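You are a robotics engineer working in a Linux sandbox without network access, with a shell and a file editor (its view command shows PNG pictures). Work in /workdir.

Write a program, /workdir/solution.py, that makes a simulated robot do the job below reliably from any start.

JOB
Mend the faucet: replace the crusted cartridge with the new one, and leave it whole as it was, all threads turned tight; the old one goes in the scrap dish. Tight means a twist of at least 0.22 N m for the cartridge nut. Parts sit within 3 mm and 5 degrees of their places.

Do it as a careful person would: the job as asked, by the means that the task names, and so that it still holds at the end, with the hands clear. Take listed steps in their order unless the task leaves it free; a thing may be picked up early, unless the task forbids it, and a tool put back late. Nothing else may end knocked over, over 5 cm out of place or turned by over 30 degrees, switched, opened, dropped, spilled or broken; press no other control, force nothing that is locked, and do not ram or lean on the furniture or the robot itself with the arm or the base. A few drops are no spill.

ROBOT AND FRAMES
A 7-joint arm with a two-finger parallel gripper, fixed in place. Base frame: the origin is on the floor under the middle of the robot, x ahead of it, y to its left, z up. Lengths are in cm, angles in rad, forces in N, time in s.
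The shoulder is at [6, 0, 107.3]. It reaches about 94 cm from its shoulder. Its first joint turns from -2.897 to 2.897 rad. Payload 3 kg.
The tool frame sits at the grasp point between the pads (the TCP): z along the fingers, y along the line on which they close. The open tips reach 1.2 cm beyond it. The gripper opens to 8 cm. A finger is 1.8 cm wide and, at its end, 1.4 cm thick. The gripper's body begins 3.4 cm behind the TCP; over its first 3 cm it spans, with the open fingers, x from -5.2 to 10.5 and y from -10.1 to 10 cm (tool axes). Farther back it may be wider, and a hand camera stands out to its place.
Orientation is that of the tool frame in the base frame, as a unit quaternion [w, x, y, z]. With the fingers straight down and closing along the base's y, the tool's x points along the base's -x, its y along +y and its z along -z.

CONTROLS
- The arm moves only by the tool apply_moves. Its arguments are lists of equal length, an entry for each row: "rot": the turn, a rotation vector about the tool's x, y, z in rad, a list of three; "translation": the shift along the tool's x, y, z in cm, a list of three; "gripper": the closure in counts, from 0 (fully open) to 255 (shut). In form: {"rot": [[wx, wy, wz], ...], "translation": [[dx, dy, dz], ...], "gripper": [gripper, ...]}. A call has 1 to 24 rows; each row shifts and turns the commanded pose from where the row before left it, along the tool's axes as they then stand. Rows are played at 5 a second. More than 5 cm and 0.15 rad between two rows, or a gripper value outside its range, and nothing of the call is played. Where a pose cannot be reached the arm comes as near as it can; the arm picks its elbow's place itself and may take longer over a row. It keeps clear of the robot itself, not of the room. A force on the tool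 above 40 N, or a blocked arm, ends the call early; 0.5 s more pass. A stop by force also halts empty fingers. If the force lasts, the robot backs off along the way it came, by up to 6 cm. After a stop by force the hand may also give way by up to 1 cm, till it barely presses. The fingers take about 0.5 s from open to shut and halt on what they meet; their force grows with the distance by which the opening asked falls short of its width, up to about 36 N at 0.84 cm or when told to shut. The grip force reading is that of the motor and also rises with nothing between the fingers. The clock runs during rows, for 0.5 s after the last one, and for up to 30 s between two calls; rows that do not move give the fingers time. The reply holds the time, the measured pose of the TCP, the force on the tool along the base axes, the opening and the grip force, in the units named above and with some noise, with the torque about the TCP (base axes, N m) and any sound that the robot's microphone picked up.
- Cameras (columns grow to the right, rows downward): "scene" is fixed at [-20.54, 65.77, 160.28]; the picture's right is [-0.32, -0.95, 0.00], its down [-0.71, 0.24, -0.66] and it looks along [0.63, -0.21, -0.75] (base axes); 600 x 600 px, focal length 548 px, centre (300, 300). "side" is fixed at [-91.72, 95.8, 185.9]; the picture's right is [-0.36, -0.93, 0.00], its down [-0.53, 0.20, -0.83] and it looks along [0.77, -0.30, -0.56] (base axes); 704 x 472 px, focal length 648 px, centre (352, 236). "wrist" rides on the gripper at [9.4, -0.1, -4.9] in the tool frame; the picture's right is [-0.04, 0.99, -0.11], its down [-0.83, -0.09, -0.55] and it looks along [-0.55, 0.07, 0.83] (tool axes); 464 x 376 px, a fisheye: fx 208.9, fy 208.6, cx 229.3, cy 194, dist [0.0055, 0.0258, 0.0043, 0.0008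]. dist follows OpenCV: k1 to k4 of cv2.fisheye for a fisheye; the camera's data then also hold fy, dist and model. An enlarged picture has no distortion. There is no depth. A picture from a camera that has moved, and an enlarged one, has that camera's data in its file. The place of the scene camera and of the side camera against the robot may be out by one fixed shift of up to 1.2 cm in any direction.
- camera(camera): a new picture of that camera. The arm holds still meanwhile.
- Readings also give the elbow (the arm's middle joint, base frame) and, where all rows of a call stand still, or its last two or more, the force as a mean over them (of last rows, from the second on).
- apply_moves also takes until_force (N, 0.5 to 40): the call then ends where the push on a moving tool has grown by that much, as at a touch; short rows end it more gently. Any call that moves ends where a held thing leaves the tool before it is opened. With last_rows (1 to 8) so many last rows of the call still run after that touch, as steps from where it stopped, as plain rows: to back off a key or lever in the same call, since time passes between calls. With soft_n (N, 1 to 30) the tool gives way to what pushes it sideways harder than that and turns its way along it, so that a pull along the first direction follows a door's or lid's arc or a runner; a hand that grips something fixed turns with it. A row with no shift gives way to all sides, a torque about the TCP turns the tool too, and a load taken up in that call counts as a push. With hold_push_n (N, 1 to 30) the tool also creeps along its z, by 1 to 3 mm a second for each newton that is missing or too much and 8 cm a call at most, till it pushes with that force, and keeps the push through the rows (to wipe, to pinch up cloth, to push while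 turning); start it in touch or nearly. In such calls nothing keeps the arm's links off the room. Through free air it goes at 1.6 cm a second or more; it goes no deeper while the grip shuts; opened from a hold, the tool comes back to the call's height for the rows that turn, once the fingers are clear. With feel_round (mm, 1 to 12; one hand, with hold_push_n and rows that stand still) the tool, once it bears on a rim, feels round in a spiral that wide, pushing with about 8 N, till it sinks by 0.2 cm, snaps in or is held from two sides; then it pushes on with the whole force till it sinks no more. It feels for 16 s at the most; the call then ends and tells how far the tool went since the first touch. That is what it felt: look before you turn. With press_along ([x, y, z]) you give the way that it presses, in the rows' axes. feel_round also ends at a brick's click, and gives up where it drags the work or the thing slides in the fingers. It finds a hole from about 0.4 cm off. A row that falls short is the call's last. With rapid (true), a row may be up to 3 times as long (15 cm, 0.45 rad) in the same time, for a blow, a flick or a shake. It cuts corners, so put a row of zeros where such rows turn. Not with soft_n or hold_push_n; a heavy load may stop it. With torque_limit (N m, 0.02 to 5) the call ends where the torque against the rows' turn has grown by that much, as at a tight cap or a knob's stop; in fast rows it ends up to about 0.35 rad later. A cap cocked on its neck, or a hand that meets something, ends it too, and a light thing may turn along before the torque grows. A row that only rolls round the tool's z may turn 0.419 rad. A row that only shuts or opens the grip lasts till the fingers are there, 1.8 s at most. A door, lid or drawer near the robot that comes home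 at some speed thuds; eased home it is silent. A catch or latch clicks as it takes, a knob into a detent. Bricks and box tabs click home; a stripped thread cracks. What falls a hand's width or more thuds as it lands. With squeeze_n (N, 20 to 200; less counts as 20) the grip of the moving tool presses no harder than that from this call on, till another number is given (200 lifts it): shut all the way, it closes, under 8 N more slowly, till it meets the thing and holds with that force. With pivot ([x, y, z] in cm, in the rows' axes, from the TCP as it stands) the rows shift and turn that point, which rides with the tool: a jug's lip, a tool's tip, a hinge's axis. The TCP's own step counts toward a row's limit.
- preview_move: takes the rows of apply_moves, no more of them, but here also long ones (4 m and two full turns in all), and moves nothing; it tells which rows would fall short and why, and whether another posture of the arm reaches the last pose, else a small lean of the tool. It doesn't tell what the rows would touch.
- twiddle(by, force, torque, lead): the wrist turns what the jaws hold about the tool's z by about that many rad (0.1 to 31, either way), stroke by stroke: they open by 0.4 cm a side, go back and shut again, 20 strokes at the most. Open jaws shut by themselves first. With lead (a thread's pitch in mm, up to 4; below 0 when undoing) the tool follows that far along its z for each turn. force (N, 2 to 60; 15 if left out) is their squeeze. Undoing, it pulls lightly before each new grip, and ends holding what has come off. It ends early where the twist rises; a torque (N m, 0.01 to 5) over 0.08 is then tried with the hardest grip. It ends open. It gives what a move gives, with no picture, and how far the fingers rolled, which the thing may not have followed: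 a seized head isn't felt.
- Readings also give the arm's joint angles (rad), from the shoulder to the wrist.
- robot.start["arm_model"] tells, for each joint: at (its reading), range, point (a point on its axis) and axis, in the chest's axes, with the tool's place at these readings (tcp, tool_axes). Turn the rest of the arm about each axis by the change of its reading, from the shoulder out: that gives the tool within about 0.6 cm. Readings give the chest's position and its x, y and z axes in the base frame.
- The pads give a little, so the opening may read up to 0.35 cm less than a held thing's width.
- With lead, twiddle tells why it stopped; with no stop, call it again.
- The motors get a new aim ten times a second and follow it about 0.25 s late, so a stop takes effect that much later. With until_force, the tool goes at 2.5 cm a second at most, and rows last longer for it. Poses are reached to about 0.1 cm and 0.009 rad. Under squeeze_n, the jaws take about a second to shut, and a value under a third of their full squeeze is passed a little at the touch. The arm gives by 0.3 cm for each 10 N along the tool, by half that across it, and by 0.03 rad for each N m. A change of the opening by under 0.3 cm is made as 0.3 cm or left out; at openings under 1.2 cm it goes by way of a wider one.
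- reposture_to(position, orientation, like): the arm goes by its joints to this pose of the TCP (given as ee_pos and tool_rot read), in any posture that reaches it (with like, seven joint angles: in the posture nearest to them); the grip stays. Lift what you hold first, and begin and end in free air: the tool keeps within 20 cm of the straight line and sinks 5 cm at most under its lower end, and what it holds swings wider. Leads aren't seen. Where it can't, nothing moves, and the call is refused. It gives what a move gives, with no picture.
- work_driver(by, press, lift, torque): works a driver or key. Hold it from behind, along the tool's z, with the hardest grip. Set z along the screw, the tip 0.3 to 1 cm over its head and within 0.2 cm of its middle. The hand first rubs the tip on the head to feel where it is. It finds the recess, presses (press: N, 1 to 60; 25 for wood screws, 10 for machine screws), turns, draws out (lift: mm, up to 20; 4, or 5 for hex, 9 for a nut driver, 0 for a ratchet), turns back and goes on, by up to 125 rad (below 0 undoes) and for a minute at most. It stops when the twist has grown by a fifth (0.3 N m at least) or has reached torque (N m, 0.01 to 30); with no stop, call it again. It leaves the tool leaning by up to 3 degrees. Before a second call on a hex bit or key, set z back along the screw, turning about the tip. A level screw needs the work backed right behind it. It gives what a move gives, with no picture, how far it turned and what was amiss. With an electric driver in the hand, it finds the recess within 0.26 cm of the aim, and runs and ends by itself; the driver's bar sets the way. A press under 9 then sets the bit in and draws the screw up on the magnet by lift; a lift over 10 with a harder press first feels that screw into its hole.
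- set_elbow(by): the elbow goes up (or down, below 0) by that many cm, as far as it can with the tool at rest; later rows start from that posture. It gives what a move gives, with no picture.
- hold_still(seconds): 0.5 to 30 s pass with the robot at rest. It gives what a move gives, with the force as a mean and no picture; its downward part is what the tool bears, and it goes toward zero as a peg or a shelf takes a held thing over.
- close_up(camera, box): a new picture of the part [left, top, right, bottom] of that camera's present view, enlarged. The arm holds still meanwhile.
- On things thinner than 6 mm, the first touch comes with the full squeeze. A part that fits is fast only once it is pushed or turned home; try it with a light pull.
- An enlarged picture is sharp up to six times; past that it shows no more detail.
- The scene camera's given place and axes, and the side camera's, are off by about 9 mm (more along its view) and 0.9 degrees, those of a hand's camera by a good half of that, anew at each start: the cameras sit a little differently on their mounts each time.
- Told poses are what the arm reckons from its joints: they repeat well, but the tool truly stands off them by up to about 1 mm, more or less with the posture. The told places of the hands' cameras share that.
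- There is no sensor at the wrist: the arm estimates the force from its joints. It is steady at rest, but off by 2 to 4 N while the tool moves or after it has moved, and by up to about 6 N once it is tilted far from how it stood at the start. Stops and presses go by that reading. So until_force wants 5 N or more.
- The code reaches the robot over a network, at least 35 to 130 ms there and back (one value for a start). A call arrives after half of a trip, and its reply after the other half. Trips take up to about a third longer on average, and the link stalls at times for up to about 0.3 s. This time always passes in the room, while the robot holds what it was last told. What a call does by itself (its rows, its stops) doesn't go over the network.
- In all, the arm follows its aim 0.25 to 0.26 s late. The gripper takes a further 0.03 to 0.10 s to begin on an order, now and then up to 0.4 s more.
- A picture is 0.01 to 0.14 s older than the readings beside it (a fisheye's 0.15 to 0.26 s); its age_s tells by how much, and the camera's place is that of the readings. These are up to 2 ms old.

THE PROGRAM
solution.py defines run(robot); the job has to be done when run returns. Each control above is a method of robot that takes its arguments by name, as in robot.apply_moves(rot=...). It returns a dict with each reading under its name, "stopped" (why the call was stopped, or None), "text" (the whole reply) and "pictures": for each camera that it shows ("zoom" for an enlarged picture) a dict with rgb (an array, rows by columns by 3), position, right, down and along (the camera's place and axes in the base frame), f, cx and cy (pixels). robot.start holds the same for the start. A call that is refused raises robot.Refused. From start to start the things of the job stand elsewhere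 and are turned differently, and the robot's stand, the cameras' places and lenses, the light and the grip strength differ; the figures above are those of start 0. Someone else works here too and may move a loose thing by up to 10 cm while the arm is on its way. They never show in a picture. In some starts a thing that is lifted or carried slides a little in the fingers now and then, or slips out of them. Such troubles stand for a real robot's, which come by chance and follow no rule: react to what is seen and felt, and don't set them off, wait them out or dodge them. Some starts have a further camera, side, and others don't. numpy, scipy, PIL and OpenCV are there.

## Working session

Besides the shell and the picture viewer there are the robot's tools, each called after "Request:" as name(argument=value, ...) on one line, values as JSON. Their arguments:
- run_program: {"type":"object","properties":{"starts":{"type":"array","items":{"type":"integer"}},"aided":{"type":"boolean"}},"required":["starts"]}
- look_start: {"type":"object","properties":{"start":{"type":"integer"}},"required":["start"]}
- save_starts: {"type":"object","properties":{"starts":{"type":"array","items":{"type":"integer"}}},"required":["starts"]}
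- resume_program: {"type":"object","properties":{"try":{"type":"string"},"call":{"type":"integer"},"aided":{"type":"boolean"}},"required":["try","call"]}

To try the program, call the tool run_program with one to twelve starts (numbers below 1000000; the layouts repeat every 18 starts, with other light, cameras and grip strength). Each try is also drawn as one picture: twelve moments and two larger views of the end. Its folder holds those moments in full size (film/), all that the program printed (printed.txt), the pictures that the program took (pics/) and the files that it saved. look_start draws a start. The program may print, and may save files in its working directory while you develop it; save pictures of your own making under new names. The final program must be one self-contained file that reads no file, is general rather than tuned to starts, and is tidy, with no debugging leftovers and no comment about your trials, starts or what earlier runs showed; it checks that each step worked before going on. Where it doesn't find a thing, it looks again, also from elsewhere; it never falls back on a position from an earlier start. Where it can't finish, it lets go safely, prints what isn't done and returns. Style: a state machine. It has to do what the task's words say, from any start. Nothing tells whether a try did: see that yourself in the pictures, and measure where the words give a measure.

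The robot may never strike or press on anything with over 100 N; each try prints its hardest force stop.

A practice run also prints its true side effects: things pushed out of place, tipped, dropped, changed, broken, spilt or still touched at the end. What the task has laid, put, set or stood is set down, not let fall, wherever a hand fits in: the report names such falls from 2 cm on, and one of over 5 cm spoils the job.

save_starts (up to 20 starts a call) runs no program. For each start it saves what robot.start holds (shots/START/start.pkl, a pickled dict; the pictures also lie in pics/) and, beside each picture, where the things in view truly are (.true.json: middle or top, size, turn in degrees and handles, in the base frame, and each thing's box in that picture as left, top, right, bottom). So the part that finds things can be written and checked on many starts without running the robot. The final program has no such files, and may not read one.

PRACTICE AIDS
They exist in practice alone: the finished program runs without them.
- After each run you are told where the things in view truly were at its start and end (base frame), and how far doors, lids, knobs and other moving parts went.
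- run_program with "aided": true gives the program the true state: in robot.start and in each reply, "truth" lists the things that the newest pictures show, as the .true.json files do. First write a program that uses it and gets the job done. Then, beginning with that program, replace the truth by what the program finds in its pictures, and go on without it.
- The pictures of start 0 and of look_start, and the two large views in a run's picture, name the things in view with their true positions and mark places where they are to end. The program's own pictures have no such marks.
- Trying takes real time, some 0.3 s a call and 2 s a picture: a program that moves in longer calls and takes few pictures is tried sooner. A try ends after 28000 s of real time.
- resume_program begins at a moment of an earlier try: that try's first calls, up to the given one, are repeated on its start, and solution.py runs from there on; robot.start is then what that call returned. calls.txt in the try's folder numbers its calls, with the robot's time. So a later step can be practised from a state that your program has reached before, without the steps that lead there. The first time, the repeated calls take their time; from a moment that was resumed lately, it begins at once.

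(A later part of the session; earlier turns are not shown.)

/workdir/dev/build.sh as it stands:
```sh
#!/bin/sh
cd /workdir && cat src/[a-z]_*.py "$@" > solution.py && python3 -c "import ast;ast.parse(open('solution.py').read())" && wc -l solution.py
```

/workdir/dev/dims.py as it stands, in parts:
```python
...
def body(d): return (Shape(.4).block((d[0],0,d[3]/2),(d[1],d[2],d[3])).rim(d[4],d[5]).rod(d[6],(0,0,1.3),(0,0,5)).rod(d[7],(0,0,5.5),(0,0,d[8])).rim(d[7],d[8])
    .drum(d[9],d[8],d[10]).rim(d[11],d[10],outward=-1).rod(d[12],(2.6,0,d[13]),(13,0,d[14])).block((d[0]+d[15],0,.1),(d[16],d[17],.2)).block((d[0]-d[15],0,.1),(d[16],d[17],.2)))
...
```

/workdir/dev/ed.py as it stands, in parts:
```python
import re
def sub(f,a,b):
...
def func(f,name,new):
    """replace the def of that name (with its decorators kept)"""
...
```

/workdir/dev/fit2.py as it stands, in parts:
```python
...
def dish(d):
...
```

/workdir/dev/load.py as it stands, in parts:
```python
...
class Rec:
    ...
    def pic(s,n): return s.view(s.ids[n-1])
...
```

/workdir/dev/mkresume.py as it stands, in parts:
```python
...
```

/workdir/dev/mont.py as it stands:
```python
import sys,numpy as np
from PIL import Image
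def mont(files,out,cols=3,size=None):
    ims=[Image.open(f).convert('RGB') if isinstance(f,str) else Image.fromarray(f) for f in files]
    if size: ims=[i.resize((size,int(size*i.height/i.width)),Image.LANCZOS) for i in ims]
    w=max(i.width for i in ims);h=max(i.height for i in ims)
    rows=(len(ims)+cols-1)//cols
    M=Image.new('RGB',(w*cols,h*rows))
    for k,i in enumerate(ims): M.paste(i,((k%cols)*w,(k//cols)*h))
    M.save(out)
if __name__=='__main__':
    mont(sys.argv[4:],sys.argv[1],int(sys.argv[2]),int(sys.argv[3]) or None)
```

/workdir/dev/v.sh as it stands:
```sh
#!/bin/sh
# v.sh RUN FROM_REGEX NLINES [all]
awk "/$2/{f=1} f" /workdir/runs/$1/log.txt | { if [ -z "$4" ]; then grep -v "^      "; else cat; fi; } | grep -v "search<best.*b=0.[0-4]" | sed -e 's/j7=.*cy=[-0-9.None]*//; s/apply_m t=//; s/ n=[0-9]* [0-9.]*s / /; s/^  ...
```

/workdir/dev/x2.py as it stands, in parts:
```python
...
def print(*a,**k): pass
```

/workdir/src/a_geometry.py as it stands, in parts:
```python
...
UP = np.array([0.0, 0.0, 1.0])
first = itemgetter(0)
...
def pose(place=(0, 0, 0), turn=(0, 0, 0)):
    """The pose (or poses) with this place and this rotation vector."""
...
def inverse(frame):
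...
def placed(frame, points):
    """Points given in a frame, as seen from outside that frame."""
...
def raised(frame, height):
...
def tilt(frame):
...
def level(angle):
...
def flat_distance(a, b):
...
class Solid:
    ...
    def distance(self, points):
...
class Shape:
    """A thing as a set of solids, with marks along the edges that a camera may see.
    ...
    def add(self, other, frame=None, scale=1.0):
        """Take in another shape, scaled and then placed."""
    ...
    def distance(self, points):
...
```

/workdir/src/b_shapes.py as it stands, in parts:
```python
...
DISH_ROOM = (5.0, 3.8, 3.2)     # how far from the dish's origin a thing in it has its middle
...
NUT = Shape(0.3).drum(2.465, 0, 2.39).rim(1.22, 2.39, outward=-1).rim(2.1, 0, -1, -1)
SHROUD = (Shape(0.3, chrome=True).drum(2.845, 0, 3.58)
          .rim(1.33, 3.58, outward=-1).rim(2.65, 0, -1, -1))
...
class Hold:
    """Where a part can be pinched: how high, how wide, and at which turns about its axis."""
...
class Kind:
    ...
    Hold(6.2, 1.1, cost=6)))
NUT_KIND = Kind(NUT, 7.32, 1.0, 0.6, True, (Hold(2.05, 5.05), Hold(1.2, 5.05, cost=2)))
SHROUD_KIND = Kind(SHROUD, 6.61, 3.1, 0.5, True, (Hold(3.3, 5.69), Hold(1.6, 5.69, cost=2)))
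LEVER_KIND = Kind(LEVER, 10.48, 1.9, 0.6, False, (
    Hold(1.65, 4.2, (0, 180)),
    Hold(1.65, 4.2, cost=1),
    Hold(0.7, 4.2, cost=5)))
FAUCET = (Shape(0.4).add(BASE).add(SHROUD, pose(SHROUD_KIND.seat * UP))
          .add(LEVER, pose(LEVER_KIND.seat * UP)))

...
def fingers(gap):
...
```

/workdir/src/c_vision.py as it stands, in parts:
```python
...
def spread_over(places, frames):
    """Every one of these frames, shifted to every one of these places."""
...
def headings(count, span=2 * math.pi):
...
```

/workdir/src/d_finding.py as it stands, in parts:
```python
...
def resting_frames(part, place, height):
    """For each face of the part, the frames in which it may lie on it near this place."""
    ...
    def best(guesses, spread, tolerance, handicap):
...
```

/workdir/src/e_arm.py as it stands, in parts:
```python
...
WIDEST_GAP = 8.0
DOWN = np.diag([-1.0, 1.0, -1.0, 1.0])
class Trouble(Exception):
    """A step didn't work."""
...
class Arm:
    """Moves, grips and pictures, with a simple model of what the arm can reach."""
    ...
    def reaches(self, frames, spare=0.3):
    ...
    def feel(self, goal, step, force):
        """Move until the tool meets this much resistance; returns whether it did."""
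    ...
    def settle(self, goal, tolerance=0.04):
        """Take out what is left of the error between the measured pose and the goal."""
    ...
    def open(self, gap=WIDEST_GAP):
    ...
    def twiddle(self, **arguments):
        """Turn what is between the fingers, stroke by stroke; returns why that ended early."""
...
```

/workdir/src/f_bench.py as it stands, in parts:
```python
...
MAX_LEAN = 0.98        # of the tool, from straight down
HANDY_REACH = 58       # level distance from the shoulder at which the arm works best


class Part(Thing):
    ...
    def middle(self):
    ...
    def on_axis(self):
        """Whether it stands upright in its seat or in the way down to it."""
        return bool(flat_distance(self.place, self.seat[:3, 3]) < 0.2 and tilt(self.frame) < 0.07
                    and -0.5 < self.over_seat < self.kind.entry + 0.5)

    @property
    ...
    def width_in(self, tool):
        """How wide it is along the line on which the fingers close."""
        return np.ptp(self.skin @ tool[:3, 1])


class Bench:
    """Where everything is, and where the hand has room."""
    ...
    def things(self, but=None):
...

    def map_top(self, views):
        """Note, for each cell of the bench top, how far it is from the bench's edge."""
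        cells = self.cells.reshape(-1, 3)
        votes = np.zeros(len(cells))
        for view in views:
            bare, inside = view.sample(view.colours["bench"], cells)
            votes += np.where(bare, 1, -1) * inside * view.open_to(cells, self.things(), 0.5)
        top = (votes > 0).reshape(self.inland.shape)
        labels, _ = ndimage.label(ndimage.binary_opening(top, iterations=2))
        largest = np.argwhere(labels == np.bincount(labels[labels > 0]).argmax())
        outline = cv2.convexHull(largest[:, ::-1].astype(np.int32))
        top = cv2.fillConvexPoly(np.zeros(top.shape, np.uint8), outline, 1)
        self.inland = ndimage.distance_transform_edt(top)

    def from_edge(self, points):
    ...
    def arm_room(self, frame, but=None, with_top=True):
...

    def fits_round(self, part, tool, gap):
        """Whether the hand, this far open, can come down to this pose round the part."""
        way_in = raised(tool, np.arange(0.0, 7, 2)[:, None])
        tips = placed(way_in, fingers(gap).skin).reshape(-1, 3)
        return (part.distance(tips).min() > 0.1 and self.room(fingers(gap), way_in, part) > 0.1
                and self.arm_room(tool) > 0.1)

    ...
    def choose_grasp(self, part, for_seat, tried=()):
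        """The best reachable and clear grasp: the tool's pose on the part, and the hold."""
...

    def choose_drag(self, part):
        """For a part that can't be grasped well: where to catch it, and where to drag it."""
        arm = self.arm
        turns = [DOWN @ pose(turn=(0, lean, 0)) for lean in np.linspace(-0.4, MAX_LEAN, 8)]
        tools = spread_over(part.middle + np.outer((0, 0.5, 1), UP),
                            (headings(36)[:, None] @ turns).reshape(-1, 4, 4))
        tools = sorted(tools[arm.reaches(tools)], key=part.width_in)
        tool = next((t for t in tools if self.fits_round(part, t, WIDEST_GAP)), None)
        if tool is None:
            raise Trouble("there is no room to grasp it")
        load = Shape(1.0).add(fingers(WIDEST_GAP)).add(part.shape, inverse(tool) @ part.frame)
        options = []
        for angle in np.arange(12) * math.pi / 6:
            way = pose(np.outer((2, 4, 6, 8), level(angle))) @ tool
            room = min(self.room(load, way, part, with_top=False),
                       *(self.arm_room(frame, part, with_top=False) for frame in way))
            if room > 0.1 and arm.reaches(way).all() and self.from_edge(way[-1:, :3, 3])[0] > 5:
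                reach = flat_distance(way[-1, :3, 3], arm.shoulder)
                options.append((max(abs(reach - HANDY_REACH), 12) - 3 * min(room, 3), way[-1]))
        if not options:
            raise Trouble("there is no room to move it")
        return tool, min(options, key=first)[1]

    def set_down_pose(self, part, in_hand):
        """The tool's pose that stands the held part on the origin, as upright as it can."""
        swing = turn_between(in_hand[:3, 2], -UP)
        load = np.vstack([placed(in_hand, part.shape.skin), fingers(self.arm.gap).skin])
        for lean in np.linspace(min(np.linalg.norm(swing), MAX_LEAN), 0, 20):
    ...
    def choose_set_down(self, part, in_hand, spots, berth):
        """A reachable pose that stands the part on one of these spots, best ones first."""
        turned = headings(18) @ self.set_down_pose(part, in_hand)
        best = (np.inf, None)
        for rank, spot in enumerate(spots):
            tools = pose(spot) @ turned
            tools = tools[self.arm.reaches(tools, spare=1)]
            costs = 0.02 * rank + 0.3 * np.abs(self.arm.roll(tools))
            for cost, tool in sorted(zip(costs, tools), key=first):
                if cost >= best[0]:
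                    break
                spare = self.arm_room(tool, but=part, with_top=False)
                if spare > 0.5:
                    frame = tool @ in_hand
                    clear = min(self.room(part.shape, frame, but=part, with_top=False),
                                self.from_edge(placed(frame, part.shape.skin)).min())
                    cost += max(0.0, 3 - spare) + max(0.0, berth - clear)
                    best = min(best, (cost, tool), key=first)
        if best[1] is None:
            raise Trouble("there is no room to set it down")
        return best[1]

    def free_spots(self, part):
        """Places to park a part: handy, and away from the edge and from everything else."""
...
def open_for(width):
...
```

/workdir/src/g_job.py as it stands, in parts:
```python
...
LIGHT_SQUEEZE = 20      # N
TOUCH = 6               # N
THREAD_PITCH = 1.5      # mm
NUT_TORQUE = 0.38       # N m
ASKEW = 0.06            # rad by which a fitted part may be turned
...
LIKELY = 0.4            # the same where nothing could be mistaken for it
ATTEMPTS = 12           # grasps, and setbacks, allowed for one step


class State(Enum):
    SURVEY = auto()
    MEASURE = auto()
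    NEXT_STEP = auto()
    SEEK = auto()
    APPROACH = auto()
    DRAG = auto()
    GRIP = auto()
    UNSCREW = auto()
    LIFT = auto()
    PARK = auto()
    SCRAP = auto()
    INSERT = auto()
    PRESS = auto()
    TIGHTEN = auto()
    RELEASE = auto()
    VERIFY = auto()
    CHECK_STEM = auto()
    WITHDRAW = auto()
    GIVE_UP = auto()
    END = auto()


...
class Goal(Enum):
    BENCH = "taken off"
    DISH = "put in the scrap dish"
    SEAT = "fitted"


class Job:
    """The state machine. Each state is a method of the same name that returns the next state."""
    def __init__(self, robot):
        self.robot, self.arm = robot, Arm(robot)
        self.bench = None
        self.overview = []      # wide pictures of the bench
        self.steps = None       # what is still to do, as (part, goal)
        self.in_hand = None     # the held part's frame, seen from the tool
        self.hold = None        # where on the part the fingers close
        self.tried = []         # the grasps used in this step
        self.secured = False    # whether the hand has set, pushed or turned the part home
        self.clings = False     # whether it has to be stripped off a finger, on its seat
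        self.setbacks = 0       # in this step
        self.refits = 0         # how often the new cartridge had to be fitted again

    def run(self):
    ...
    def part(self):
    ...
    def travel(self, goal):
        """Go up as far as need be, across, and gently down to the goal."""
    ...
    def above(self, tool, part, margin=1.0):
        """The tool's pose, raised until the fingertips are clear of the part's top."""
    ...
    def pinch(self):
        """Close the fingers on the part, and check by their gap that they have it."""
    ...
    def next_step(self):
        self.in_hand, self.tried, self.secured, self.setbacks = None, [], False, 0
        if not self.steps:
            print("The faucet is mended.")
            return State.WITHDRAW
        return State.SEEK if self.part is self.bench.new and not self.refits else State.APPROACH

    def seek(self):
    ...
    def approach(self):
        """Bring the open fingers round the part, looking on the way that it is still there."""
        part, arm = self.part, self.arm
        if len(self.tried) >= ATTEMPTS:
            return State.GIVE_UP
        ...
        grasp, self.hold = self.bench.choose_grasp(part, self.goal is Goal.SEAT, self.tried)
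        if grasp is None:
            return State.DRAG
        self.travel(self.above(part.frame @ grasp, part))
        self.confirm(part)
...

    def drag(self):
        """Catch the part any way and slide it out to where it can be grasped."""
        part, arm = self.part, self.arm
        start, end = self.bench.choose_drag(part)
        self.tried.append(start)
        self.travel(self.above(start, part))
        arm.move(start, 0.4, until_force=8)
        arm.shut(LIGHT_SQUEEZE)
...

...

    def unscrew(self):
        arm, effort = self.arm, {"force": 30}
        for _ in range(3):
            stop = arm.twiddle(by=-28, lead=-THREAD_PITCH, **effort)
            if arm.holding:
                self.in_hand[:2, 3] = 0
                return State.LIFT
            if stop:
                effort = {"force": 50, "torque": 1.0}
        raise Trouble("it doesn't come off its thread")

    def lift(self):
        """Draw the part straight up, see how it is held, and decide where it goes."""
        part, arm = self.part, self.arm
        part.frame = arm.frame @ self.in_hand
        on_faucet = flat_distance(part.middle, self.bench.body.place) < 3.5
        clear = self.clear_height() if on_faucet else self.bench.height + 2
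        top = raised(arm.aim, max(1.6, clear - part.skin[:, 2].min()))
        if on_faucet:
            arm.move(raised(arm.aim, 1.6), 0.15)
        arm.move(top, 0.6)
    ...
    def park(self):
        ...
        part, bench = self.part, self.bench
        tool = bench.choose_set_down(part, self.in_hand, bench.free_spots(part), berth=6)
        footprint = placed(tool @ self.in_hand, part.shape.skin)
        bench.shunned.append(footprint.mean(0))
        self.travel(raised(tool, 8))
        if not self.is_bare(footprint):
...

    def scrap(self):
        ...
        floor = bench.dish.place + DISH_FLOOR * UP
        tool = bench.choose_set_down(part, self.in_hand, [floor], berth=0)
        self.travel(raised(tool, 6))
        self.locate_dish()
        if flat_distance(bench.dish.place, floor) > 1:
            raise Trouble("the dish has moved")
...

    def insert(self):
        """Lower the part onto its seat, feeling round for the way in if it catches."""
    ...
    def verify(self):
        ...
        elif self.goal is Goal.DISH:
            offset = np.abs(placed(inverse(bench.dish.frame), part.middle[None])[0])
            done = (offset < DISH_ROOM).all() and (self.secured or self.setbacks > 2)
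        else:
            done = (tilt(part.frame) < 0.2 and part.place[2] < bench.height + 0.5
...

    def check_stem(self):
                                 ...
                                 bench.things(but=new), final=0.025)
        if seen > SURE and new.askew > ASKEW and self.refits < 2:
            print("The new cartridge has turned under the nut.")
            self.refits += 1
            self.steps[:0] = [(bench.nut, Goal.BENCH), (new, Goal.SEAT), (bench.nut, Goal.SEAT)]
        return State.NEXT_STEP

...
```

View /workdir/runs/044_start116/film.png

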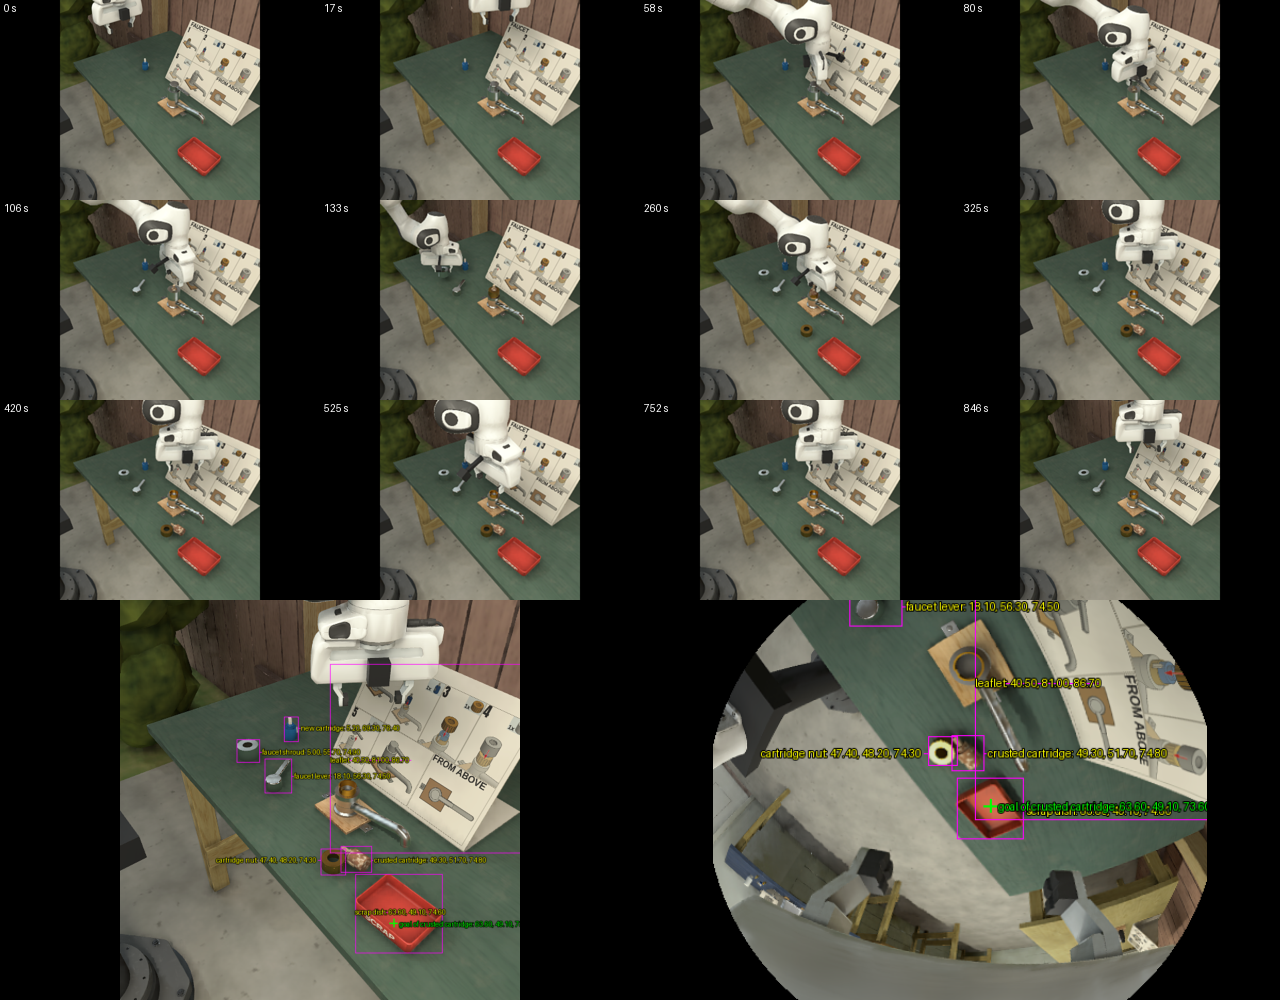

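```bash
cd /workdir && for f in runs/0[2-4]*/log.txt; do awk -v F=$f '/^[A-Z_]+ n=/{st=$1} /!! Dropped/{d=st; want=1} want&&/^SEEK/{s=$0} want&&/^(VERIFY|GIVE_UP)/{sub(/SEEK n=[0-9]* /,"",s); sub(/ TRUE.*/,"",s); t=$0; sub(/.*TRUE/,"",t); print substr(F,6,12),d,s," ->",$1,t; want=0}' $f; done | cut -c1-150 | awk '!seen[substr($0,5)]++'
```

```text
024_start1/l PARK cartridge nut (56.32,14.59,89.93) y166.2 t52.7  -> VERIFY  (79.40,35.10,73.7) y25.0 t0
025_start0/l INSERT shroud (55.86,41.24,88.80) y-34.8 t0.4  -> VERIFY  (58.60,40.80,73.8) y-37.0 t0
025_start1/l PARK lever (58.75,19.63,89.15) y-106.8 t0.3  -> VERIFY  (46.50,16.00,73.7) y-119.0 t180
025_start9/l PARK new cartridge (24.85,79.36,82.15) y-1.3 t1.0  -> VERIFY  (14.10,72.90,73.2) y0.0 t90
032_start1/l LIFT new cartridge (45.20,21.86,75.85) y-179.5 t0.1  -> VERIFY  (45.20,22.00,73.7) y-180.0 t0
032_start3/l LIFT lever (29.92,71.05,90.40) y-41.1 t0.7  -> VERIFY  (32.90,68.80,81.7) y-39.0 t33
032_start9/l SCRAP crusted cartridge (55.54,53.66,85.21) y-19.2 t0.6  -> VERIFY  (53.00,55.00,74.1) y-22.0 t0
032_start9/l INSERT new cartridge (59.75,32.06,81.51) y-11.2 t0.2  -> VERIFY  (58.70,26.70,74.1) y-11.0 t90
036_start104 PARK new cartridge (52.77,67.43,82.24) y-88.6 t11.2   -> VERIFY VERIFY n=203 new cartridge (58.28,68.52,75.92) y83.7 t90.1 
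036_start106 INSERT shroud (25.57,57.53,88.80) y-21.7 t0.2   -> VERIFY VERIFY n=253 shroud (33.91,61.75,77.06) y1.0 t179.4 
036_start109 LIFT shroud (57.53,9.13,86.33) y-97.1 t0.1   -> VERIFY VERIFY n=125 shroud (57.52,9.14,80.35) y-96.9 t0.2 
038_start100 LIFT shroud (61.18,43.68,80.17) y-64.0 t0.0  -> VERIFY  (59.50,45.70,73.1) y-64.0 t0
038_start4/l LIFT shroud (20.81,52.63,85.66) y-35.1 t0.2  -> VERIFY  (21.50,52.30,80.6) y-22.0 t23
038_start4/l LIFT shroud (48.11,37.93,80.39) y-101.5 t0.6  -> VERIFY  (51.30,37.40,73.3) y-102.0 t0
038_start4/l LIFT shroud (48.33,37.84,80.37) y-51.5 t0.5  -> VERIFY  (46.60,38.90,73.3) y-61.0 t0
044_start113 PARK lever (36.55,64.25,89.71) y-51.2 t1.3  -> VERIFY  (23.46,54.42,74.5) y-83.0 t0
044_start113 PARK cartridge nut (34.65,46.56,82.98) y-50.4 t0.1  -> VERIFY  (35.80,46.40,74.5) y96.0 t0
044_start116 SCRAP crusted cartridge (59.72,50.93,83.75) y-9.4 t0.5  -> VERIFY  (49.30,51.70,73.1) y-85.0 t90
044_start117 PARK shroud (44.60,39.79,89.55) y-19.7 t0.4  -> VERIFY  (56.30,37.70,74.4) y-168.0 t160
044_start117 PARK shroud (56.53,34.23,86.02) y23.8 t128.0  -> GIVE_UP  (34.00,-267.20,-1.1) y71.0 t90
044_start122 PARK new cartridge (64.38,64.18,80.25) y-73.1 t0.7  -> VERIFY  (64.20,64.30,74.1) y-72.0 t0
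044_start122 PARK new cartridge (64.97,64.48,80.33) y-71.9 t1.0  -> VERIFY  (64.70,64.50,74.1) y-72.0 t0
044_start122 INSERT new cartridge (46.84,54.26,84.85) y-131.3 t0.5  -> VERIFY  (45.30,56.40,74.1) y-137.0 t0
```

```bash
cd /workdir && cat > /tmp/e.py <<'EOF'
exec(open('/workdir/dev/ed.py').read())
func('g','unscrew','''    def unscrew(self):
        """Turn the nut off its thread, trying between whiles with a light pull if it is free."""
        arm, effort = self.arm, {"force": 30}
        start = arm.frame[:3, 3]
        self.in_hand[:2, 3] = 0
        for _ in range(4):
            if arm.twiddle(by=-28, lead=-THREAD_PITCH, **effort):
                effort = {"force": 50, "torque": 1.0}
            if arm.holding:
                return State.LIFT
            tool = arm.frame
            tool[:3, 3] = start + min(tool[2, 3] - start[2], self.part.kind.rest) * UP
            arm.settle(tool)
            self.pinch()
            if not arm.feel(raised(tool, 1.2), 0.15, LIGHT_PULL):
                return State.LIFT
            arm.open(open_for(self.width))
            arm.settle(tool)
        raise Trouble("it doesn't come off its thread")
''')
sub('g','TOUCH = 6               # N\n','TOUCH = 6               # N\nLIGHT_PULL = 7          # N\n')
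sub('g','''        if grasp is None:
            return State.DRAG
''','''        if grasp is None:
            return State.MAKE_ROOM
''')
sub('g','''    DRAG = auto()
''','''    MAKE_ROOM = auto()
    DRAG = auto()
''')
sub('g','''    def drag(self):
''','''    def make_room(self):
        """If another loose part lies in the fingers' way, that one is set aside first."""
        neighbour = self.bench.neighbour(self.part)
        if neighbour is None or self.detours >= DETOURS:
            return State.DRAG
        self.detours += 1
        self.steps.insert(0, (neighbour, Goal.BENCH))
        return State.NEXT_STEP

    def drag(self):
''')
sub('g','''        self.refits = 0         # how often the new cartridge had to be fitted again
''','''        self.detours = 0        # how often further steps had to be put in
''')
sub('g','''allowed for one step
''','''allowed for one step
DETOURS = 4             # times that further steps may be put in
''')
sub('g','''        return State.SEEK if self.part is self.bench.new and not self.refits else State.APPROACH
''','''        roughly_known = self.part is self.bench.new and not self.part.on_axis
        return State.SEEK if roughly_known else State.APPROACH
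''')
sub('g','''new.askew > ASKEW and self.refits < 2:''','''new.askew > ASKEW and self.detours < DETOURS:''')
sub('g','''            self.refits += 1
''','''            self.detours += 1
''')
sub('g','BENCH = "taken off"','BENCH = "set aside"')
sub('f','''        return bool(flat_distance(self.place, self.seat[:3, 3]) < 0.2 and tilt(self.frame) < 0.07
                    and -0.5 < self.over_seat < self.kind.entry + 0.5)
''','''        return bool(self.frame is not None and flat_distance(self.place, self.seat[:3, 3]) < 0.2
                    and tilt(self.frame) < 0.07 and -0.5 < self.over_seat < self.kind.entry + 0.5)
''')
sub('f','''    def fits_round(self, part, tool, gap):
''','''    def neighbour(self, part):
        """Another part that lies on the bench right beside this one, if there is one."""
        loose = [t for t in self.things(but=part) if isinstance(t, Part) and not t.on_axis
                 and not self.in_dish(t)]
        return next((t for t in loose if t.distance(part.skin).min() < 3), None)

    def fits_round(self, part, tool, gap):
''')
sub('f','''    def map_top(self, views):
''','''    def in_dish(self, part):
        offset = placed(inverse(self.dish.frame), part.middle[None])[0]
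        return (np.abs(offset) < DISH_ROOM).all()

    def map_top(self, views):
''')
sub('g','''            offset = np.abs(placed(inverse(bench.dish.frame), part.middle[None])[0])
            done = (offset < DISH_ROOM).all() and (self.secured or self.setbacks > 2)
''','''            done = bench.in_dish(part) and (self.secured or self.setbacks > 2)
''')
func('f','choose_drag','''    def choose_drag(self, part):
        """For a part that can't be grasped well: where to catch it, and where to drag it."""
        arm = self.arm
        turns = [DOWN @ pose(turn=(0, lean, 0)) for lean in np.linspace(-0.4, MAX_LEAN, 8)]
        tools = spread_over(part.middle + np.outer((0, 0.5, 1), UP),
                            (headings(36)[:, None] @ turns).reshape(-1, 4, 4))
        tools = sorted(tools[arm.reaches(tools)], key=part.width_in)
        tool = next((t for t in tools if self.fits_round(part, t, WIDEST_GAP)), None)
        if tool is None:
            raise Trouble("there is no room to grasp it")
        load = (Shape(1.0).add(fingers(round(part.width_in(tool), 1)))
                .add(part.shape, inverse(tool) @ part.frame))
        options = []
        for angle in np.arange(24) * math.pi / 12:
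            way = pose(np.outer((2, 4, 6, 8), level(angle))) @ tool
            for count, frame in enumerate(way):
                room = min(self.room(load, frame, part, with_top=False),
                           self.arm_room(frame, part, with_top=False))
                place = frame[:3, 3]
                if room < 0.05 or not arm.reaches(frame) or self.from_edge(place[None])[0] < 5:
                    break
                unhandy = abs(flat_distance(place, arm.shoulder) - HANDY_REACH)
                options.append((max(unhandy, 12) - 3 * min(room, 3) - count, frame))
        if not options:
            raise Trouble("there is no room to move it")
        return tool, min(options, key=first)[1]
''')
EOF
python3 /tmp/e.py && python3 - <<'EOF'
import pickle
R=pickle.load(open('/workdir/runs/044_start116/rec.pkl','rb')); F=[r for r in R if r[0]=='fit']
for i,f in enumerate(F[:45]): 
    if f[2].startswith('crust'): print(i,f[1],f[2],round(f[4][0],2))
EOF
```

```text
25 confirm crusted cartridge 0.78
26 inspect_grip crusted cartridge 0.64
27 inspect_grip crusted cartridge 0.71
28 best crusted cartridge 0.22
29 best crusted cartridge 0.72
30 best crusted cartridge 0.16
31 best crusted cartridge 0.64
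32 best crusted cartridge 0.72
33 best crusted cartridge 0.73
34 best crusted cartridge 0.2
35 best crusted cartridge 0.72
36 best crusted cartridge 0.15
37 best crusted cartridge 0.63
38 best crusted cartridge 0.71
39 best crusted cartridge 0.72
40 best crusted cartridge 0.21
41 best crusted cartridge 0.73
42 best crusted cartridge 0.15
43 best crusted cartridge 0.63
44 best crusted cartridge 0.72
```

```bash
cd /workdir && grep -n "def make_room\|def neighbour\|LIGHT_PULL" src/*.py && python3 dev/mkresume.py 044_start116 29 5 APPROACH > dev/x1.py && cat >> dev/x1.py <<'EOF'
_v=Job.next_step
def _ns(j):
    if len(j.steps)<5: return State.WITHDRAW
    return _v(j)
Job.next_step=_ns
EOF
dev/build.sh dev/tail.py dev/x1.py
```

```text
src/f_bench.py:135:    def neighbour(self, part):
src/g_job.py:6:LIGHT_PULL = 7          # N
src/g_job.py:358:    def make_room(self):
src/g_job.py:401:            if not arm.feel(raised(tool, 1.2), 0.15, LIGHT_PULL):
1891 solution.py
```

Request:
resume_program(try="044_start116", call=159, aided=true)

```text
start 116: the program ran to its end; ended at 489 s after 99 calls; force stops 0; side effects: none; picture: runs/046_start116/film.png
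truly, at the start (base frame, cm): new cartridge middle [5.2, 69.3, 76.4], turned 158.0 degrees; faucet shroud middle [37.3, 60.7, 81.1], turned -2.0 degrees; faucet lever middle [40.8, 60.6, 84.4], turned -2.0 degrees; faucet scrap top [63.6, 49.1, 73.6], turned 4.0 degrees; leaflet middle [40.5, 81.0, 86.7], turned -1.0 degrees
truly, at the end (base frame, cm): new cartridge middle [5.2, 69.3, 76.4], turned 158.0 degrees; cartridge nut middle [37.4, 43.2, 74.3], turned -95.0 degrees; faucet shroud middle [5.0, 55.7, 74.9], turned 59.0 degrees; faucet lever middle [18.1, 56.3, 74.5], turned 120.0 degrees; crusted cartridge middle [62.5, 49.8, 76.8], turned 157.0 degrees; faucet scrap top [63.6, 49.1, 73.6], turned 4.0 degrees; scrap dish middle [63.6, 49.1, 74.6], turned 4.0 degrees; leaflet middle [40.5, 81.0, 86.7], turned -1.0 degrees
calls 98 pics 17 real 120
```

```bash
cd /workdir && dev/v.sh 046_start116 "SURVEY" 50; echo "DETOURS=0" >> dev/x1.py; dev/build.sh dev/tail.py dev/x1.py
```

```text
1892 solution.py
```

Request:
resume_program(try="044_start116", call=159, aided=true)

```text
start 116: the program ran to its end; ended at 668 s after 167 calls; force stops 0; side effects: none; picture: runs/047_start116/film.png
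truly, at the start (base frame, cm): new cartridge middle [5.2, 69.3, 76.4], turned 158.0 degrees; faucet shroud middle [37.3, 60.7, 81.1], turned -2.0 degrees; faucet lever middle [40.8, 60.6, 84.4], turned -2.0 degrees; faucet scrap top [63.6, 49.1, 73.6], turned 4.0 degrees; leaflet middle [40.5, 81.0, 86.7], turned -1.0 degrees
truly, at the end (base frame, cm): new cartridge middle [5.2, 69.3, 76.4], turned 158.0 degrees; cartridge nut middle [47.7, 47.7, 74.3], turned -129.0 degrees; faucet shroud middle [5.0, 55.7, 74.9], turned 59.0 degrees; faucet lever middle [18.1, 56.3, 74.5], turned 120.0 degrees; crusted cartridge middle [63.5, 49.4, 76.8], turned -148.0 degrees; faucet scrap top [63.6, 49.1, 73.6], turned 4.0 degrees; scrap dish middle [63.6, 49.1, 74.6], turned 4.0 degrees
scrap (crusted cartridge): there is no room to set it down
calls 166 pics 23 real 231
```

```bash
cd /workdir && dev/v.sh 046_start116 "APPROACH" 50 | grep "^[A-Z!]"; echo; dev/v.sh 047_start116 "APPROACH" 70 | grep "^[A-Z!]"
```

```text
APPROACH n=0 crusted cartridge (52.49,52.11,74.92) y-85.4 t90.3 TRUE (49.30,51.70,73.1) y-85.0 t90
MAKE_ROOM n=0 crusted cartridge (52.49,52.11,74.92) y-85.4 t90.3 TRUE (49.30,51.70,73.1) y-85.0 t90
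NEXT_STEP n=0 cartridge nut (47.43,48.18,73.20) y20.3 t0.1 TRUE (47.40,48.20,73.2) y-125.0 t0
APPROACH n=0 cartridge nut (47.43,48.18,73.20) y20.3 t0.1 TRUE (47.40,48.20,73.2) y-125.0 t0
GRIP n=11 cartridge nut (47.44,48.16,73.20) y20.3 t0.1 TRUE (47.40,48.20,73.2) y-125.0 t0
LIFT n=13 cartridge nut (47.44,48.16,73.20) y20.3 t0.1 TRUE (47.40,48.20,73.2) y-125.0 t0
PARK n=16 cartridge nut (47.43,48.13,75.21) y20.3 t0.1 TRUE (47.40,48.10,75.2) y-125.0 t0
RELEASE n=23 cartridge nut (37.41,43.29,73.20) y50.0 t0.2 TRUE (37.40,43.20,73.2) y-95.0 t0
VERIFY n=28 cartridge nut (37.40,43.27,73.20) y50.0 t0.2 TRUE (37.40,43.20,73.2) y-95.0 t0
NEXT_STEP n=28 crusted cartridge (52.49,52.11,74.92) y-85.4 t90.3 TRUE (49.30,51.70,73.1) y-85.0 t90
APPROACH n=28 crusted cartridge (52.49,52.11,74.92) y-85.4 t90.3 TRUE (49.30,51.70,73.1) y-85.0 t90
MAKE_ROOM n=28 crusted cartridge (52.49,52.11,74.92) y-85.4 t90.3 TRUE (49.30,51.70,73.1) y-85.0 t90
DRAG n=28 crusted cartridge (52.49,52.11,74.92) y-85.4 t90.3 TRUE (49.30,51.70,73.1) y-85.0 t90
SEEK n=34 crusted cartridge (54.47,44.30,75.14) y-85.3 t90.4 TRUE (51.00,43.20,72.9) y-65.0 t90
VERIFY n=52 crusted cartridge (53.88,44.44,74.92) y-66.6 t90.3 TRUE (51.00,43.00,72.6) y-66.0 t90
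APPROACH n=52 crusted cartridge (53.88,44.44,74.92) y-66.6 t90.3 TRUE (51.00,43.00,72.6) y-66.0 t90
GRIP n=62 crusted cartridge (53.88,44.42,74.92) y-66.6 t90.3 TRUE (51.00,43.00,72.6) y-66.0 t90
LIFT n=64 crusted cartridge (53.88,44.42,74.92) y-66.6 t90.3 TRUE (51.00,43.00,73.1) y-66.0 t90
SCRAP n=67 crusted cartridge (54.04,44.48,76.82) y-67.7 t90.2 TRUE (51.10,43.00,75.0) y-65.0 t90
RELEASE n=74 crusted cartridge (62.92,49.62,74.13) y157.1 t18.8 TRUE (64.00,49.30,73.5) y161.0 t19
SEEK n=79 crusted cartridge (61.56,50.10,74.13) y155.7 t18.8 TRUE (62.50,49.80,73.6) y157.0 t0
VERIFY n=97 crusted cartridge (62.48,49.72,73.61) y156.6 t0.1 TRUE (62.50,49.80,73.6) y157.0 t0
WITHDRAW n=97 new cartridge (5.43,69.52,73.20) y0.0 t0.0 TRUE (5.20,69.30,73.2) y158.0 t0

APPROACH n=0 crusted cartridge (52.49,52.11,74.92) y-85.4 t90.3 TRUE (49.30,51.70,73.1) y-85.0 t90
MAKE_ROOM n=0 crusted cartridge (52.49,52.11,74.92) y-85.4 t90.3 TRUE (49.30,51.70,73.1) y-85.0 t90
DRAG n=0 crusted cartridge (52.49,52.11,74.92) y-85.4 t90.3 TRUE (49.30,51.70,73.1) y-85.0 t90
SEEK n=7 crusted cartridge (50.77,53.24,75.20) y-85.3 t90.3 TRUE (47.30,52.50,73.3) y-76.0 t90
VERIFY n=23 crusted cartridge (50.73,52.88,74.89) y-72.8 t89.9 TRUE (47.70,51.90,72.4) y-73.0 t90
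APPROACH n=23 crusted cartridge (50.73,52.88,74.89) y-72.8 t89.9 TRUE (47.70,51.90,72.4) y-73.0 t90
MAKE_ROOM n=23 crusted cartridge (50.73,52.88,74.89) y-72.8 t89.9 TRUE (47.70,51.90,72.4) y-73.0 t90
DRAG n=23 crusted cartridge (50.73,52.88,74.89) y-72.8 t89.9 TRUE (47.70,51.90,72.4) y-73.0 t90
SEEK n=29 crusted cartridge (50.79,54.87,75.20) y-73.3 t90.1 TRUE (48.00,53.60,72.7) y-64.0 t90
VERIFY n=45 crusted cartridge (51.14,54.80,74.96) y-63.7 t90.4 TRUE (48.30,53.30,72.3) y-64.0 t90
APPROACH n=45 crusted cartridge (51.14,54.80,74.96) y-63.7 t90.4 TRUE (48.30,53.30,72.3) y-64.0 t90
MAKE_ROOM n=45 crusted cartridge (51.14,54.80,74.96) y-63.7 t90.4 TRUE (48.30,53.30,72.3) y-64.0 t90
DRAG n=45 crusted cartridge (51.14,54.80,74.96) y-63.7 t90.4 TRUE (48.30,53.30,72.3) y-64.0 t90
SEEK n=51 crusted cartridge (53.09,54.23,75.17) y-63.7 t90.4 TRUE (50.60,52.50,72.5) y-50.0 t90
VERIFY n=67 crusted cartridge (53.04,54.63,74.95) y-50.1 t90.2 TRUE (50.60,52.50,72.3) y-50.0 t90
APPROACH n=67 crusted cartridge (53.04,54.63,74.95) y-50.1 t90.2 TRUE (50.60,52.50,72.3) y-50.0 t90
MAKE_ROOM n=67 crusted cartridge (53.04,54.63,74.95) y-50.1 t90.2 TRUE (50.60,52.50,72.3) y-50.0 t90
DRAG n=67 crusted cartridge (53.04,54.63,74.95) y-50.1 t90.2 TRUE (50.60,52.50,72.3) y-50.0 t90
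SEEK n=74 crusted cartridge (51.29,55.62,75.15) y-50.5 t90.4 TRUE (48.90,53.50,72.6) y-50.0 t90
VERIFY n=91 crusted cartridge (51.35,55.69,74.91) y-50.6 t90.4 TRUE (49.00,53.60,72.4) y-50.0 t90
APPROACH n=91 crusted cartridge (51.35,55.69,74.91) y-50.6 t90.4 TRUE (49.00,53.60,72.4) y-50.0 t90
MAKE_ROOM n=91 crusted cartridge (51.35,55.69,74.91) y-50.6 t90.4 TRUE (49.00,53.60,72.4) y-50.0 t90
DRAG n=91 crusted cartridge (51.35,55.69,74.91) y-50.6 t90.4 TRUE (49.00,53.60,72.4) y-50.0 t90
SEEK n=97 crusted cartridge (49.47,54.70,75.15) y-50.9 t90.5 TRUE (47.30,52.40,72.5) y-41.0 t90
VERIFY n=114 crusted cartridge (49.00,55.11,74.91) y-41.1 t90.4 TRUE (47.00,52.70,72.4) y-41.0 t90
APPROACH n=114 crusted cartridge (49.00,55.11,74.91) y-41.1 t90.4 TRUE (47.00,52.70,72.4) y-41.0 t90
MAKE_ROOM n=114 crusted cartridge (49.00,55.11,74.91) y-41.1 t90.4 TRUE (47.00,52.70,72.4) y-41.0 t90
DRAG n=114 crusted cartridge (49.00,55.11,74.91) y-41.1 t90.4 TRUE (47.00,52.70,72.4) y-41.0 t90
SEEK n=120 crusted cartridge (52.45,56.95,75.17) y-40.4 t90.1 TRUE (50.80,54.40,72.6) y-30.0 t90
VERIFY n=137 crusted cartridge (52.42,57.12,74.93) y-30.1 t90.1 TRUE (50.90,54.40,72.3) y-30.0 t90
APPROACH n=137 crusted cartridge (52.42,57.12,74.93) y-30.1 t90.1 TRUE (50.90,54.40,72.3) y-30.0 t90
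GRIP n=145 crusted cartridge (52.39,57.05,74.93) y-30.0 t90.1 TRUE (50.90,54.40,72.3) y-30.0 t90
LIFT n=147 crusted cartridge (52.39,57.05,74.93) y-30.0 t90.1 TRUE (50.90,54.30,72.3) y-30.0 t90
SCRAP n=150 crusted cartridge (52.52,57.12,76.76) y-30.1 t90.0 TRUE (51.00,54.30,74.2) y-30.0 t90
!! Trouble('there is no room to set it down')
LIFT n=150 crusted cartridge (52.52,57.12,76.76) y-30.1 t90.0 TRUE (51.00,54.30,74.2) y-30.0 t90
SCRAP n=153 crusted cartridge (52.52,57.14,78.43) y-30.1 t90.1 TRUE (51.00,54.30,75.8) y-30.0 t90
RELEASE n=160 crusted cartridge (63.54,49.25,73.71) y-148.8 t3.9 TRUE (63.60,49.60,73.5) y-149.0 t4
VERIFY n=165 crusted cartridge (63.53,48.95,73.71) y-149.2 t3.9 TRUE (63.50,49.40,73.6) y-148.0 t0
```

```bash
cd /workdir && cat > /tmp/e.py <<'EOF'
exec(open('/workdir/dev/ed.py').read())
sub('f','''        if best[1] is None:
            raise Trouble("there is no room to set it down")
        return best[1]
''','''        return best[1]
''')
sub('f','''"""A reachable pose that stands the part on one of these spots, best ones first."""''','''"""A reachable pose, if any, that stands the part on one of these spots, best first."""''')
sub('g','''bench.free_spots(part), berth=6)
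''','''bench.free_spots(part), berth=6)
        if tool is None:
            raise Trouble("there is no room to set it down")
''')
sub('g','''[floor], berth=0)
''','''[floor], berth=0)
        if tool is None:
            return State.PARK
''')
EOF
python3 /tmp/e.py; ls shots | head -30 | tr '\n' ' '; cat > dev/t9.py <<'EOF'
exec(open('/workdir/dev/load.py').read())
class Rb: pass
rb=Rb(); rb.start=pickle.load(open('/workdir/shots/0/start.pkl','rb'))
rng=np.random.default_rng(int(sys.argv[1]))
runs=[f'044_start{k}' for k in range(112,124)]
import collections; tally=collections.Counter()
for run in runs[int(sys.argv[1])%2::2]:
    r=Rec(run); fits=[f for f in r.fits if f[2].startswith('crust')]
    if not fits: continue
    f=fits[0]; arm=Arm(rb); b=Bench(arm,f[5]['faucet body'],f[6])
    for t in (b.lever,b.shroud,b.nut,b.old,b.new,b.dish,b.leaflet): t.frame=f[5][t.name]
    b.map_top([r.pic(i) for i in (1,2,3)])
    for k in range(int(sys.argv[2])):
        for t in (b.lever,b.shroud,b.nut,b.old,b.new): t.frame=f[5][t.name]
        part=[b.lever,b.shroud,b.nut,b.new,b.new][rng.integers(5)]; part.frame=None
        while True:
            place=b.body.place+np.r_[rng.normal(size=2)*13,0]
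            faces=list(resting_frames(part,place,b.height)); q=rng.integers(len(faces))
            if part is b.new and q==2: continue
            fr=faces[q][rng.integers(len(faces[q]))]
            if b.room(part.shape,fr,with_top=False)>0 and b.from_edge(fr[None,:3,3])[0]>2 and placed(inverse(b.leaflet.frame),fr[None,:3,3])[0,1]<0: break
        part.frame=fr; res='loop'; t0=time.time(); rel=placed(inverse(b.body.frame),part.middle[None])[0]
        for it in range(8):
            g,h=b.choose_grasp(part,True)
            if g is not None: res='ok' if it==0 else 'ok after detour'; break
            n=b.neighbour(part)
            if n is not None: n.frame=None; continue
            try: s,e=b.choose_drag(part)
            except Trouble as e: res=str(e); break
            part.frame=e@inverse(s)@part.frame
        tally[res]+=1
        if not res.startswith('ok'): print(run,part.name,'face',q,'rel',rel[:2].round(1),'reach',round(flat_distance(part.middle,arm.shoulder)),{t.name:round(t.distance(part.skin).min(),1) for t in b.things(part) if t.distance(part.skin).min()<5},res,it,flush=True)
print(tally)
EOF
(OMP_NUM_THREADS=1 timeout 550 python3 dev/t9.py 0 25 > /tmp/o0 2>&1 &  OMP_NUM_THREADS=1 timeout 550 python3 dev/t9.py 1 25 > /tmp/o1 2>&1; wait); cat /tmp/o0 /tmp/o1
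```

```text
0 1 10 11 12 13 14 15 16 17 2 22 29 3 32 4 40 47 5 50 58 6 68 7 8 9 044_start112 cartridge nut face 2 rel [  3.9 -12.9] reach 44 {'faucet body': np.float64(4.2)} loop 7
044_start112 cartridge nut face 2 rel [ 9.  -5.5] reach 57 {} loop 7
044_start112 shroud face 1 rel [ 8.6 -6.6] reach 46 {'faucet body': np.float64(3.3), 'scrap dish': np.float64(4.7)} loop 7
044_start112 cartridge nut face 2 rel [-19.3   0.2] reach 70 {} loop 7
044_start114 shroud face 0 rel [11.8  1.7] reach 63 {'faucet body': np.float64(1.2)} there is no room to grasp it 0
044_start114 cartridge nut face 2 rel [ 7.9 -7.8] reach 60 {'shroud': np.float64(4.8)} loop 7
044_start114 cartridge nut face 2 rel [26.6  4.6] reach 68 {} loop 7
044_start116 new cartridge face 3 rel [6.5 7.2] reach 78 {'faucet body': np.float64(1.5), 'leaflet': np.float64(1.6)} loop 7
044_start116 cartridge nut face 2 rel [-14.6  -2.2] reach 58 {'faucet body': np.float64(3.4)} loop 7
044_start116 new cartridge face 3 rel [11.9 -0.9] reach 73 {'faucet body': np.float64(1.6)} there is no room to grasp it 0
044_start116 shroud face 2 rel [10.6  1.7] reach 75 {'faucet body': np.float64(0.6)} there is no room to grasp it 0
044_start116 cartridge nut face 2 rel [-9.9 -9. ] reach 58 {} loop 7
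044_start118 cartridge nut face 2 rel [ 9.5 16.1] reach 70 {} loop 7
044_start118 cartridge nut face 2 rel [ 3.2 10.3] reach 71 {} loop 7
044_start118 cartridge nut face 2 rel [-28.3  -4.1] reach 70 {} loop 7
044_start122 cartridge nut face 2 rel [ 3.2 -9.2] reach 46 {} loop 7
Counter({'ok': 112, 'ok after detour': 22, 'loop': 13, 'there is no room to grasp it': 3})
044_start113 cartridge nut face 2 rel [-14.3 -16.4] reach 69 {} loop 7
044_start113 new cartridge face 1 rel [11.9 -0.2] reach 67 {'faucet body': np.float64(1.6)} there is no room to grasp it 0
044_start113 lever face 3 rel [9.8 8.1] reach 74 {'faucet body': np.float64(3.4), 'leaflet': np.float64(2.5)} loop 7
044_start113 cartridge nut face 2 rel [ 38.2 -13.5] reach 57 {} loop 7
044_start113 cartridge nut face 2 rel [ 0.1 -8.2] reach 53 {'scrap dish': np.float64(4.8)} loop 7
044_start115 new cartridge face 0 rel [-49.3   0.8] reach 92 {} there is no room to grasp it 0
044_start115 cartridge nut face 2 rel [ -6.3 -19. ] reach 49 {} loop 7
044_start115 cartridge nut face 2 rel [-18.9   3.6] reach 70 {} loop 7
044_start115 cartridge nut face 0 rel [11.2  1.1] reach 54 {'faucet body': np.float64(1.3)} there is no room to grasp it 0
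044_start119 cartridge nut face 2 rel [  0.6 -17.6] reach 57 {'lever': np.float64(3.9)} loop 7
044_start119 cartridge nut face 2 rel [14.1  2.9] reach 75 {'shroud': np.float64(3.8)} loop 7
044_start119 new cartridge face 1 rel [-29.8  14.4] reach 93 {} there is no room to grasp it 0
044_start121 shroud face 2 rel [13.9  0.5] reach 57 {'faucet body': np.float64(0.8), 'scrap dish': np.float64(3.5)} there is no room to grasp it 0
044_start121 cartridge nut face 2 rel [-10.3  -1.6] reach 68 {} loop 7
044_start121 cartridge nut face 2 rel [  4.2 -16.8] reach 47 {'new cartridge': np.float64(4.3)} loop 7
044_start123 cartridge nut face 2 rel [-14.6  -0.5] reach 68 {} loop 7
044_start123 cartridge nut face 2 rel [21.2  6.1] reach 70 {'scrap dish': np.float64(4.5)} loop 7
044_start123 cartridge nut face 2 rel [-8.8  8.3] reach 66 {'scrap dish': np.float64(3.4)} loop 7
Counter({'ok': 92, 'ok after detour': 15, 'loop': 13, 'there is no room to grasp it': 5})
```

```bash
cd /workdir && cat > /tmp/e.py <<'EOF'
exec(open('/workdir/dev/ed.py').read())
sub('b','''NUT_KIND = Kind(NUT, 7.32, 1.0, 0.6, True, (Hold(2.05, 5.05), Hold(1.2, 5.05, cost=2)))
SHROUD_KIND = Kind(SHROUD, 6.61, 3.1, 0.5, True, (Hold(3.3, 5.69), Hold(1.6, 5.69, cost=2)))
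''','''NUT_KIND = Kind(NUT, 7.32, 1.0, 0.6, True, (
    Hold(2.05, 5.05),
    Hold(1.2, 5.05, cost=2),
    Hold(0.65, 5.05, cost=5)))
SHROUD_KIND = Kind(SHROUD, 6.61, 3.1, 0.5, True, (
    Hold(3.3, 5.69),
    Hold(1.6, 5.69, cost=2)))
''')
func('f','fits_round','''    def fits_round(self, part, tool, gap, origin=UP):
        """Whether the hand, this far open, can come from that side to this pose round the part."""
        way_in = pose(np.outer((0, 2, 4, RUN_UP), origin)) @ tool
        tips = placed(way_in, fingers(gap).skin).reshape(-1, 3)
        return (part.distance(tips).min() > 0.1 and self.room(fingers(gap), way_in, part) > 0.1
                and all(self.arm_room(frame) > 0.1 for frame in way_in))
''')
func('f','choose_drag','''    def choose_drag(self, part):
        """For a part that can't be grasped well: where to catch it, and where to drag it."""
        arm = self.arm
        turns = [DOWN @ pose(turn=(0, lean, 0)) for lean in np.linspace(-0.4, MAX_LEAN, 8)]
        tools = spread_over(part.middle + np.outer((0, 0.5, 1), UP),
                            (headings(36)[:, None] @ turns).reshape(-1, 4, 4))
        tools = np.vstack([tools, tools @ pose(-0.7 * UP)])
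        tools = sorted(tools[arm.reaches(tools)], key=part.width_in)
        tool = next((t for t in tools if self.fits_round(part, t, WIDEST_GAP, -t[:3, 2])), None)
        if tool is None:
            raise Trouble("there is no room to grasp it")
        load = Shape(1.0).add(fingers(part.width_in(tool)))
        load.add(part.shape, inverse(tool) @ part.frame)
        options = []
        for angle in np.arange(24) * math.pi / 12:
            way = pose(np.outer((2, 4, 6, 8), level(angle))) @ tool
            for count, frame in enumerate(way):
                room = min(self.room(load, frame, part, with_top=False),
                           self.arm_room(frame, part, with_top=False))
                place = frame[:3, 3]
                if room < 0.05 or not arm.reaches(frame) or self.from_edge(place[None])[0] < 5:
                    break
                if self.room(fingers(WIDEST_GAP), raised(frame, np.c_[2:9:2]), part) > 0.1:
                    unhandy = abs(flat_distance(place, arm.shoulder) - HANDY_REACH)
                    options.append((max(unhandy, 12) - 3 * min(room, 3) - count, frame))
        if not options:
            raise Trouble("there is no room to move it")
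        return tool, min(options, key=first)[1]
''')
sub('f','''        return np.ptp(self.skin @ tool[:3, 1])''','''        return round(np.ptp(self.skin @ tool[:3, 1]), 1)''')
sub('f','''at which the arm works best
''','''at which the arm works best
RUN_UP = 6             # length of the straight way by which the fingers come round a part
''')
sub('g','''        self.travel(self.above(start, part))
''','''        self.travel(start @ pose(-RUN_UP * UP))
''')
EOF
python3 /tmp/e.py; (OMP_NUM_THREADS=1 timeout 550 python3 dev/t9.py 0 25 > /tmp/o0 2>&1 &  OMP_NUM_THREADS=1 timeout 550 python3 dev/t9.py 1 25 > /tmp/o1 2>&1; wait); cat /tmp/o0 /tmp/o1 | sed 's/np.float64//g'
```

```text
044_start116 new cartridge face 3 rel [6.5 7.2] reach 78 {'faucet body': (1.5), 'leaflet': (1.6)} loop 7
044_start116 new cartridge face 3 rel [11.9 -0.9] reach 73 {'faucet body': (1.6)} there is no room to grasp it 0
044_start116 shroud face 2 rel [10.6  1.7] reach 73 {'faucet body': (0.3)} there is no room to move it 1
Counter({'ok': 123, 'ok after detour': 24, 'loop': 1, 'there is no room to grasp it': 1, 'there is no room to move it': 1})
044_start113 new cartridge face 1 rel [11.9 -0.2] reach 67 {'faucet body': (1.6)} there is no room to grasp it 0
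044_start113 lever face 3 rel [9.8 8.1] reach 74 {'faucet body': (2.8), 'scrap dish': (3.8), 'leaflet': (1.7)} loop 7
044_start115 new cartridge face 0 rel [-49.3   0.8] reach 92 {} there is no room to grasp it 0
044_start119 new cartridge face 1 rel [-29.8  14.4] reach 93 {} there is no room to grasp it 0
044_start121 shroud face 2 rel [13.9  0.5] reach 57 {'faucet body': (0.8), 'scrap dish': (3.5)} there is no room to grasp it 0
Counter({'ok': 104, 'ok after detour': 16, 'there is no room to grasp it': 4, 'loop': 1})
```

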